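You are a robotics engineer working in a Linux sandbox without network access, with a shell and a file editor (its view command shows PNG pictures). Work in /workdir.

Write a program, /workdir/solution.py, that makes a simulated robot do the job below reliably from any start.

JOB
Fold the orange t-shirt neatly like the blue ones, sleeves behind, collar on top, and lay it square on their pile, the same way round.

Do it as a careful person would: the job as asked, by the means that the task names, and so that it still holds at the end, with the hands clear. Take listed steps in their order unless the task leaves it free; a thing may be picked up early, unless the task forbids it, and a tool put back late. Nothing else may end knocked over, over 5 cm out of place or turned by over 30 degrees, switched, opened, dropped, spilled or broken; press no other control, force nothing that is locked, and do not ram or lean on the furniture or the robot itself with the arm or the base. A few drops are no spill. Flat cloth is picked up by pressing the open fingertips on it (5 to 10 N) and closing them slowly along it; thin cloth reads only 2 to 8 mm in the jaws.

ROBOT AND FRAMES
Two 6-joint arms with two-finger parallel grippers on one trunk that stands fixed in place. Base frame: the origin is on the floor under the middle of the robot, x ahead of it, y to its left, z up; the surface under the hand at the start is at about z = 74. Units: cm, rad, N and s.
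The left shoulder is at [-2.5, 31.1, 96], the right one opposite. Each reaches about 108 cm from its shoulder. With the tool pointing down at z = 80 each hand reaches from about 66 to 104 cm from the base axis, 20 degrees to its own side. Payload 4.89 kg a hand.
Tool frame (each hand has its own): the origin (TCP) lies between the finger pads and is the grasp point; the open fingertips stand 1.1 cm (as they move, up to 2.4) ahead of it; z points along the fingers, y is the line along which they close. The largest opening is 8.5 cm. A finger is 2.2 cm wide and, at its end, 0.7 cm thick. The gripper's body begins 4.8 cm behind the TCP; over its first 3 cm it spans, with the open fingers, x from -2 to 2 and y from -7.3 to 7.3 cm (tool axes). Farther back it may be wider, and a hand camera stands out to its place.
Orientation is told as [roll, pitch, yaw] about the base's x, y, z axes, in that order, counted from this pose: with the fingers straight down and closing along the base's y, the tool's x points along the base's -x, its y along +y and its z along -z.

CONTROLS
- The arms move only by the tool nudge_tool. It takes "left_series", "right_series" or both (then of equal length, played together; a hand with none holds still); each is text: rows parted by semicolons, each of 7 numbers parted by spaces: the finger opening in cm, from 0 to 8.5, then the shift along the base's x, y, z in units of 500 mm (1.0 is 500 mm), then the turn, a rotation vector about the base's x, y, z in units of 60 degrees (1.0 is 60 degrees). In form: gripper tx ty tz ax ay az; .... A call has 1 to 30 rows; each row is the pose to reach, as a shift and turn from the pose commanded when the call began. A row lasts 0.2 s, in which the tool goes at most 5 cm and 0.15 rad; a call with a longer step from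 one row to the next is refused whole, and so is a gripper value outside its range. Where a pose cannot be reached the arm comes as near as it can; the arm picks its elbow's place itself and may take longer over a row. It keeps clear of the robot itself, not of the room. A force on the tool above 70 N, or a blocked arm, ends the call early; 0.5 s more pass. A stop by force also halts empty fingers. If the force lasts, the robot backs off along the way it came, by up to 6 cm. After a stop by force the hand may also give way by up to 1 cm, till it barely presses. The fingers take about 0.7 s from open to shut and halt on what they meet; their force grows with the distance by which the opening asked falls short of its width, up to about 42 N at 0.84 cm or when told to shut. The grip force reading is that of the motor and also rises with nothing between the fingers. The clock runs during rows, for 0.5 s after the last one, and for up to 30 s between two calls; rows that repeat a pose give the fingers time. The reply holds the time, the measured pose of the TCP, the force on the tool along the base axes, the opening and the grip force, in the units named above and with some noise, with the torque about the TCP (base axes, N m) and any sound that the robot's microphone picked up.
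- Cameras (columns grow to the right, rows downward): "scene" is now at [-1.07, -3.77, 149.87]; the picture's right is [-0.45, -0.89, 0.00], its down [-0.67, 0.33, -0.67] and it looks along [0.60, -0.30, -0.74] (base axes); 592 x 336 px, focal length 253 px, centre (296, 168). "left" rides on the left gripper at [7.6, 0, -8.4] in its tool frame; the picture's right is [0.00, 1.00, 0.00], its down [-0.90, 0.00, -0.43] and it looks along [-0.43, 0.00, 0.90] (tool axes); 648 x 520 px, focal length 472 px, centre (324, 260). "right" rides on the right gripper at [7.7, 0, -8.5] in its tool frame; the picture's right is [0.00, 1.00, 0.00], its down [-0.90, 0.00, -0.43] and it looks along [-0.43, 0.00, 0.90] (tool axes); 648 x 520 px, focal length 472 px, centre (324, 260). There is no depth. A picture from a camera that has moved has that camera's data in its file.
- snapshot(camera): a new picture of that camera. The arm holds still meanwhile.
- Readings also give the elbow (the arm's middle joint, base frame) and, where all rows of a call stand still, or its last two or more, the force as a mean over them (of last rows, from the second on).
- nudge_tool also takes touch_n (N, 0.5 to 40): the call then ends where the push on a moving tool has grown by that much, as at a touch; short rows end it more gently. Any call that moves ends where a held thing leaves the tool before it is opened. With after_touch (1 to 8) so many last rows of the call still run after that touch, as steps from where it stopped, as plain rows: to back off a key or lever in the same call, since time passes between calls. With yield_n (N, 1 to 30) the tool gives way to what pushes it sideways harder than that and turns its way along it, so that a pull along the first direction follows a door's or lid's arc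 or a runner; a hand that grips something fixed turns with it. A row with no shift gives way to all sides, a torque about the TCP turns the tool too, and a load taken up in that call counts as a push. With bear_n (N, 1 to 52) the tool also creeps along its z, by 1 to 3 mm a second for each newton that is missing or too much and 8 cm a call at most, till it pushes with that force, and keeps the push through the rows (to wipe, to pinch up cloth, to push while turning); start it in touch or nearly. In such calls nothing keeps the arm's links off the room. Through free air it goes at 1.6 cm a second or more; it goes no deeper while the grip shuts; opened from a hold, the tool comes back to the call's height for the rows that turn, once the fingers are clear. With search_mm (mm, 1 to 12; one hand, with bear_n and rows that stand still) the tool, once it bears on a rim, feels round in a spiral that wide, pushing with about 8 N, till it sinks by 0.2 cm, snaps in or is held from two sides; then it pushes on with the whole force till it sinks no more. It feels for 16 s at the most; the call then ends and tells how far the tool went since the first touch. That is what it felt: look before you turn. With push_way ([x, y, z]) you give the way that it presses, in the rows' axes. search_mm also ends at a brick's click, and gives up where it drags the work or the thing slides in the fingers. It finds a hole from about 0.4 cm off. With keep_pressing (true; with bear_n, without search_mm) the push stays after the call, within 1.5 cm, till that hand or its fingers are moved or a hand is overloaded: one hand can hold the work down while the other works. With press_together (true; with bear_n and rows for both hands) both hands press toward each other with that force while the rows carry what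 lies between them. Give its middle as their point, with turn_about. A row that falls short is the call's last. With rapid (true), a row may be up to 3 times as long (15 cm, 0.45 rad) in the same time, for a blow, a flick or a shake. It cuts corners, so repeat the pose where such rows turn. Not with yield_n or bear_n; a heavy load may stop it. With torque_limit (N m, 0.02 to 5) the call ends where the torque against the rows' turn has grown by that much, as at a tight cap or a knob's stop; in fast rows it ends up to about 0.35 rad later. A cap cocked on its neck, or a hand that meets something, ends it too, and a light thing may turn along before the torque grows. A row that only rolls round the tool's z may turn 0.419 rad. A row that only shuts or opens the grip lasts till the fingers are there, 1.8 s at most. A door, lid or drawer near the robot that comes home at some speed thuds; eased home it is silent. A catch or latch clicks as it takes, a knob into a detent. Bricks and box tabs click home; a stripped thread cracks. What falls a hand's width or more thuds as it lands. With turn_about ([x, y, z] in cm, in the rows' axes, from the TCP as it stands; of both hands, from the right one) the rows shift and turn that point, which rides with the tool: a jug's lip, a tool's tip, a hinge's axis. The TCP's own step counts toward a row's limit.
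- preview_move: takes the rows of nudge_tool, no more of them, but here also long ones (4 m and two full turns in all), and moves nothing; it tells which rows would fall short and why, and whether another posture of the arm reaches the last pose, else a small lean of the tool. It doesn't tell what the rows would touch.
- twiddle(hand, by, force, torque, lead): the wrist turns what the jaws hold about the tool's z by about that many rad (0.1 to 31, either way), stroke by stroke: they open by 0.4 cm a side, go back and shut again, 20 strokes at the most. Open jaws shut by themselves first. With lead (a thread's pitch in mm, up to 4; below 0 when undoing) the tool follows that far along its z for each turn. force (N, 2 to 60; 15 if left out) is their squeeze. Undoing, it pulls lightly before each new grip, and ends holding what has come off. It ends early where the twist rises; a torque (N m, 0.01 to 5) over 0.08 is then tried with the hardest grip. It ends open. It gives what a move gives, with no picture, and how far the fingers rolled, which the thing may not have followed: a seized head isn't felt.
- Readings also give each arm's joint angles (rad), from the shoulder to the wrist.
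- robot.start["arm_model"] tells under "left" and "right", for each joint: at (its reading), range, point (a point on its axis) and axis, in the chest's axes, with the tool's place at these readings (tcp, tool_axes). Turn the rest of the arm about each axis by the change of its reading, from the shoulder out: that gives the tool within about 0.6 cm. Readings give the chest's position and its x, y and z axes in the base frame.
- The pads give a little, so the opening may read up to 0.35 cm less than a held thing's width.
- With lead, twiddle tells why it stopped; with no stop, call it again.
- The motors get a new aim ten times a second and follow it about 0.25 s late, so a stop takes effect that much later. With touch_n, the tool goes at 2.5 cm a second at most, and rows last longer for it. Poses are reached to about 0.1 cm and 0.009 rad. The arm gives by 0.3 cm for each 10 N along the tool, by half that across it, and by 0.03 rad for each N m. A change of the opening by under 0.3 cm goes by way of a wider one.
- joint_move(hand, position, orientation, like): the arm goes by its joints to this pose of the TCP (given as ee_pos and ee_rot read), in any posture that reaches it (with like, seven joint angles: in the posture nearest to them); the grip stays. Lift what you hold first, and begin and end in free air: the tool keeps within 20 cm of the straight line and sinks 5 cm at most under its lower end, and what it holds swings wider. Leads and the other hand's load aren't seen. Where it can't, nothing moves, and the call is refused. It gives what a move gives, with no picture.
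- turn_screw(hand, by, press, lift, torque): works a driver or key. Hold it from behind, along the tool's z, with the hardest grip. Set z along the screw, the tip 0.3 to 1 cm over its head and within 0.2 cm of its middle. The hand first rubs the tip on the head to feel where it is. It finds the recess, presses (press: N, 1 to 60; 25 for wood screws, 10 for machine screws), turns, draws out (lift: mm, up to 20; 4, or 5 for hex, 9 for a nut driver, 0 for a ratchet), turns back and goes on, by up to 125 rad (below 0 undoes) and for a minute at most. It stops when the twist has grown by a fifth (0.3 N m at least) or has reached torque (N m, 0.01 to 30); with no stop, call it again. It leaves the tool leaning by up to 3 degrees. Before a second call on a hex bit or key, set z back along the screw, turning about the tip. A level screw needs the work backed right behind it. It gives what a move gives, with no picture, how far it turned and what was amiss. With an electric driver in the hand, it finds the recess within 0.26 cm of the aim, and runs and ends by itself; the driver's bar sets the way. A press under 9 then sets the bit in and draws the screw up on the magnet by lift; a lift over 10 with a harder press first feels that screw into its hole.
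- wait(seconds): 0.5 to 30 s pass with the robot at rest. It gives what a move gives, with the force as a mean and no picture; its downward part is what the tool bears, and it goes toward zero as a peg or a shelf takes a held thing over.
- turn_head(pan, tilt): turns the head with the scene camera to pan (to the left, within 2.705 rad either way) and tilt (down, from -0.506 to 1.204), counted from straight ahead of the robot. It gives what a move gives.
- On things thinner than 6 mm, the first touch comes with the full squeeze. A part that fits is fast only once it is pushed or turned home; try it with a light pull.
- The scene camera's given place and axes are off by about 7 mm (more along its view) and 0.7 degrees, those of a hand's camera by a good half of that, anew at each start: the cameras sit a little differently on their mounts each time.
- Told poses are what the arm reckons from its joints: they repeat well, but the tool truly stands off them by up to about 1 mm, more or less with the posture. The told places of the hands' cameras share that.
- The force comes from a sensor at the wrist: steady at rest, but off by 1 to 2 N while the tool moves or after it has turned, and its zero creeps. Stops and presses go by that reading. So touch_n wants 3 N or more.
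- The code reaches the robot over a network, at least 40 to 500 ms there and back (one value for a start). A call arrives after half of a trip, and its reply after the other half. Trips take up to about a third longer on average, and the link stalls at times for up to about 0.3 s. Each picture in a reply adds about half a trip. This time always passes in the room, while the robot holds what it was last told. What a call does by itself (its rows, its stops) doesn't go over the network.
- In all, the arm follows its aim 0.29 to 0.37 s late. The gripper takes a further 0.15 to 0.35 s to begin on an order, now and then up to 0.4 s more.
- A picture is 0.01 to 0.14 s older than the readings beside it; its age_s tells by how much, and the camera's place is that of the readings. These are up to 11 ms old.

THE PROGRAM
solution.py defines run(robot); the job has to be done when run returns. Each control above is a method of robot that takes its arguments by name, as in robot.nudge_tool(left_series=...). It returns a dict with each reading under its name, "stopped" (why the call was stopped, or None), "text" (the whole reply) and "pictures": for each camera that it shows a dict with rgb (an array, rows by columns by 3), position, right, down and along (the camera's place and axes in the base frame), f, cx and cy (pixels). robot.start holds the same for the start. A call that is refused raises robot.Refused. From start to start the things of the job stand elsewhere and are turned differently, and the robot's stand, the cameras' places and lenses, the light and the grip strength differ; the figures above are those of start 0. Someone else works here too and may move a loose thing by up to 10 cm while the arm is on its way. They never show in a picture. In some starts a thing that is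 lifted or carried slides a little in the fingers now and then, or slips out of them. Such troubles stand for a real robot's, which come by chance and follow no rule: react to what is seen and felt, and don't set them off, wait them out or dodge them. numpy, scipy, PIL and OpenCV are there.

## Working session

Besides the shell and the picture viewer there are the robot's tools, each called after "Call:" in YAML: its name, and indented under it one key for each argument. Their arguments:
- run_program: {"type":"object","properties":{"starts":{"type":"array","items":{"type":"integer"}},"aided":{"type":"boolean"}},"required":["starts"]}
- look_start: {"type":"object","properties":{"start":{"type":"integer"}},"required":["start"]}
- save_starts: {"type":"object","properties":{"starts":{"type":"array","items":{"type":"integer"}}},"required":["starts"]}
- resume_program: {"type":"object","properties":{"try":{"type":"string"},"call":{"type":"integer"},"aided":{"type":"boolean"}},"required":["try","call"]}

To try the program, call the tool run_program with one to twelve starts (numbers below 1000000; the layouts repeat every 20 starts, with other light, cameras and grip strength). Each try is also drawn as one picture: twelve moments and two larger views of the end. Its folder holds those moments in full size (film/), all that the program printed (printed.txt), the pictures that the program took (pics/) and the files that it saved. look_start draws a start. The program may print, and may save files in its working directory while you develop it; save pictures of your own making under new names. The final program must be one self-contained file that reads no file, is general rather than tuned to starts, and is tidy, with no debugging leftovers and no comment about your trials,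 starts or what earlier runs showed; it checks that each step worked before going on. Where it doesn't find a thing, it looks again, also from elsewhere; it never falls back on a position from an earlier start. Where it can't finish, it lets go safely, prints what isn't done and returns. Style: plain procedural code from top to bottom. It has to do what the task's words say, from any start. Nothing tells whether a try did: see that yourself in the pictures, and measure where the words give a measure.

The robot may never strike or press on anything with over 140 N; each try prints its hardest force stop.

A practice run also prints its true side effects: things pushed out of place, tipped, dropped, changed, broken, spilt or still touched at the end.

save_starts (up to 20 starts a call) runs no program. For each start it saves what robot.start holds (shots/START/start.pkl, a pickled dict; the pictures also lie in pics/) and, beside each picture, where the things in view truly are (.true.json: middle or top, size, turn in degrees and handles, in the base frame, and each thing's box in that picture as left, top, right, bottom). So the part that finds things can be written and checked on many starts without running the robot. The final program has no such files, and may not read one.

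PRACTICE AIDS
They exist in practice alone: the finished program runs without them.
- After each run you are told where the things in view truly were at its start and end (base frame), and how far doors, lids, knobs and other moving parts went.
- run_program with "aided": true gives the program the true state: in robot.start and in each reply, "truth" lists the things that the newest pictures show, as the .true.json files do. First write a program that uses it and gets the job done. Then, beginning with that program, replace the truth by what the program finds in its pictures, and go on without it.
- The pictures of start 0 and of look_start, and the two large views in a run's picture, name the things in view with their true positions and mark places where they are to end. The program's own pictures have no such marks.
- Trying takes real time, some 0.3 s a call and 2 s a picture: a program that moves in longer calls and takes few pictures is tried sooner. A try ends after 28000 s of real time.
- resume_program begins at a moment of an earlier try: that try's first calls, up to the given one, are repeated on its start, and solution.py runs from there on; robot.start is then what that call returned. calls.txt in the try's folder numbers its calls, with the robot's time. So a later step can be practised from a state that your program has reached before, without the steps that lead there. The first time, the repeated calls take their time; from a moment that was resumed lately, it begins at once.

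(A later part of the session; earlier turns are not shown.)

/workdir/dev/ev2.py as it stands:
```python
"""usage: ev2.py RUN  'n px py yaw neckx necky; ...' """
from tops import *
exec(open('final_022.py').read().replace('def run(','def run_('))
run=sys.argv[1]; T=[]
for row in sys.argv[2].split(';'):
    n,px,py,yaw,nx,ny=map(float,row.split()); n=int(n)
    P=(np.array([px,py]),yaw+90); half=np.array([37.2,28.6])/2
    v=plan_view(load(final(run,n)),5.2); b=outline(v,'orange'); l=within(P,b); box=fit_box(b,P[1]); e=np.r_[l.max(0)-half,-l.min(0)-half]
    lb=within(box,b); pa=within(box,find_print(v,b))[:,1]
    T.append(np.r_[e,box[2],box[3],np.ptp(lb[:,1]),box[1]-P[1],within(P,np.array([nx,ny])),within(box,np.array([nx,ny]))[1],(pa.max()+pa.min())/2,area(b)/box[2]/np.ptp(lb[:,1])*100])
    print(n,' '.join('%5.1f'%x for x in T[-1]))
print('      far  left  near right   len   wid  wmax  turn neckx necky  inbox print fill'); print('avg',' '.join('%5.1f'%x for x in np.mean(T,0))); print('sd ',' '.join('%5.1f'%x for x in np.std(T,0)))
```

View /tmp/a.png

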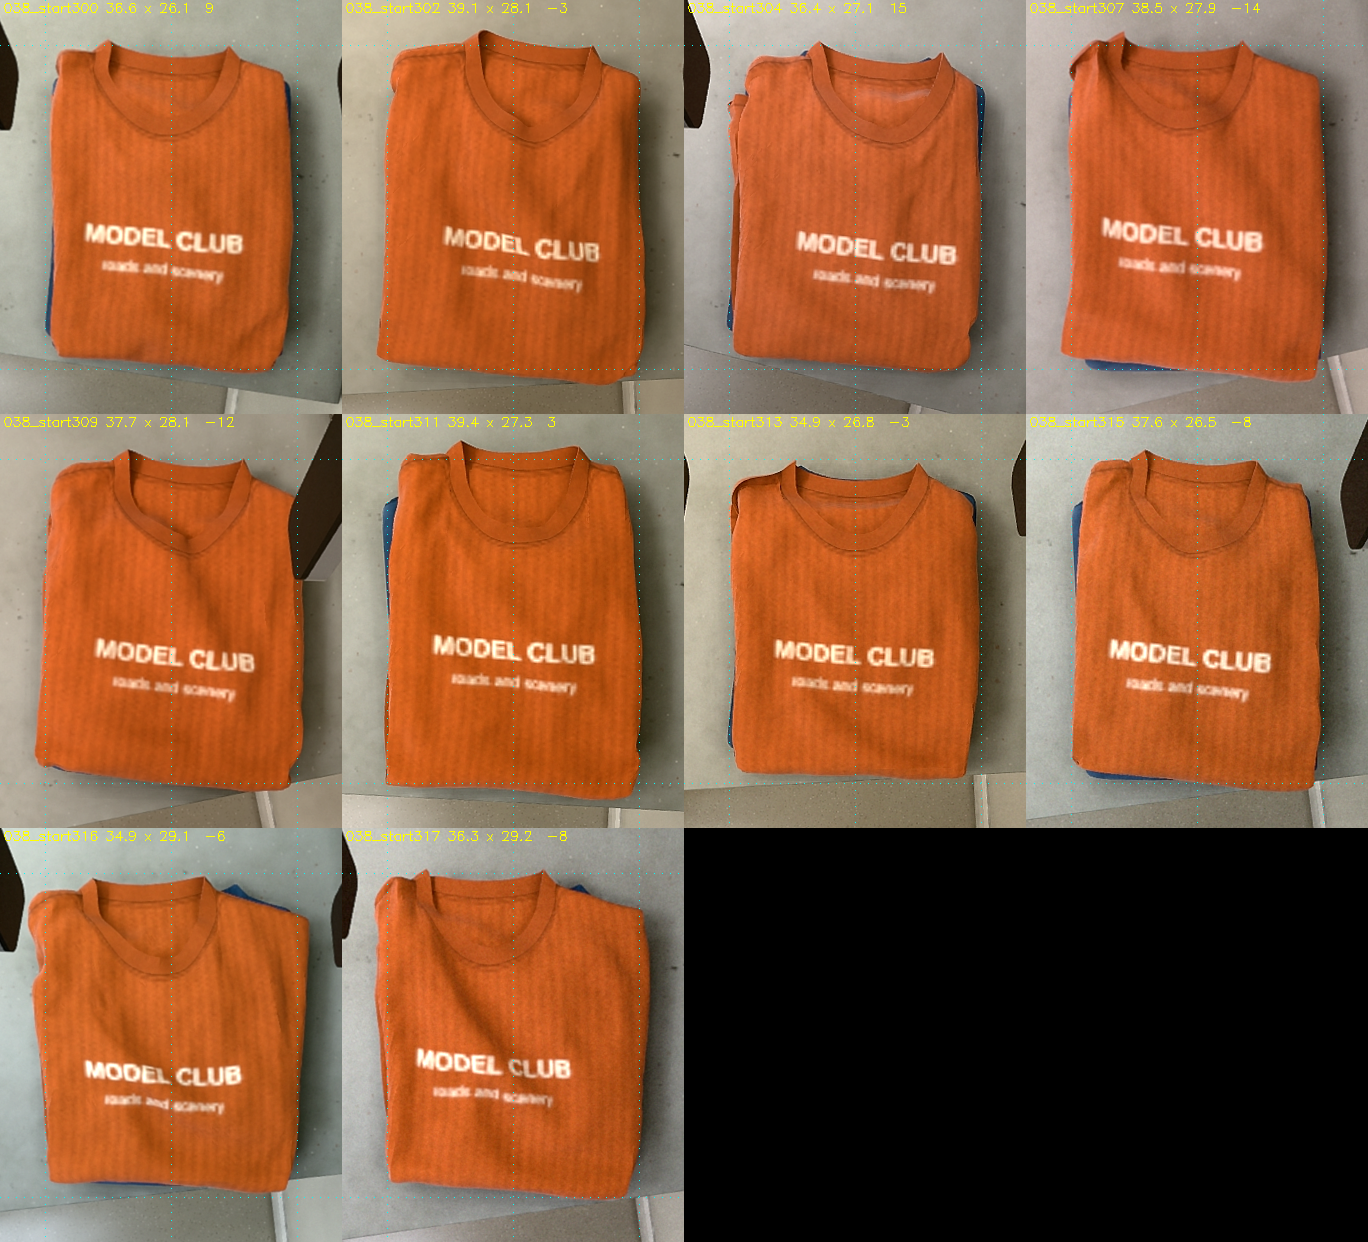

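```bash
cd /workdir/dev; timeout 60 python3 ev2.py 038 '300 51.8 -89.7 -82 68.4 -86.6;302 56.9 -85.2 -94 75.6 -87.9;304 42.5 -80.4 -79 58.8 -78.4;307 51.3 -81.6 -101 69.3 -83.9;309 52.1 -99.8 -105 69.6 -104.2;311 46.8 -89.6 -84 66.0 -89.5;313 60.6 -76.2 -95 76.2 -76.9;315 56.4 -89.5 -96 74.5 -92.2;316 45.2 -84.2 -96 62.6 -82.4;317 47.5 -79.4 -100 65.2 -78.2'; cmp ../solution.py ../runs/038_start300/solution.py && echo same
```

```text
300  -1.0  -1.1   0.4  -0.5  36.7  26.2  26.9   0.5  16.9   0.8   0.9   0.8  89.9
302   0.3   0.8   1.5   0.2  39.3  28.2  29.7   1.4  18.8  -1.4  -2.3  -1.0  86.9
304  -1.9   0.9   0.2  -0.5  36.5  27.2  27.9   4.0  16.4  -1.1  -2.9  -2.4  88.7
307   1.7   1.1   0.5   0.5  38.5  28.0  29.5  -2.9  18.1   1.2   2.5   1.7  86.3
309   0.1   0.3  -0.4   0.9  37.7  28.3  29.8   3.4  18.0   0.3  -1.0  -0.3  87.0
311   1.6   0.2   1.7   0.4  39.7  27.4  28.7  -2.9  19.1  -1.9  -0.4  -0.0  89.1
313  -1.7  -0.2  -0.8  -0.2  35.0  26.9  27.5   2.0  15.6   0.7   0.2   0.1  91.1
315   0.7  -0.4   0.3  -0.2  37.6  26.6  27.7  -1.8  18.3  -0.8   0.2   0.8  88.4
316  -1.6   2.1  -0.4   0.4  35.1  29.2  31.1  -0.2  17.1   3.6   3.0   0.9  86.5
317  -0.7   1.4  -0.3   0.9  36.4  29.4  30.5   1.9  17.2   4.3   3.8   2.2  88.4
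      far  left  near right   len   wid  wmax  turn neckx necky  inbox print fill
avg  -0.3   0.5   0.3   0.2  37.2  27.7  28.9   0.5  17.6   0.6   0.4   0.3  88.2
sd    1.3   0.9   0.8   0.5   1.5   1.0   1.3   2.3   1.1   2.0   2.1   1.2   1.5
same
```

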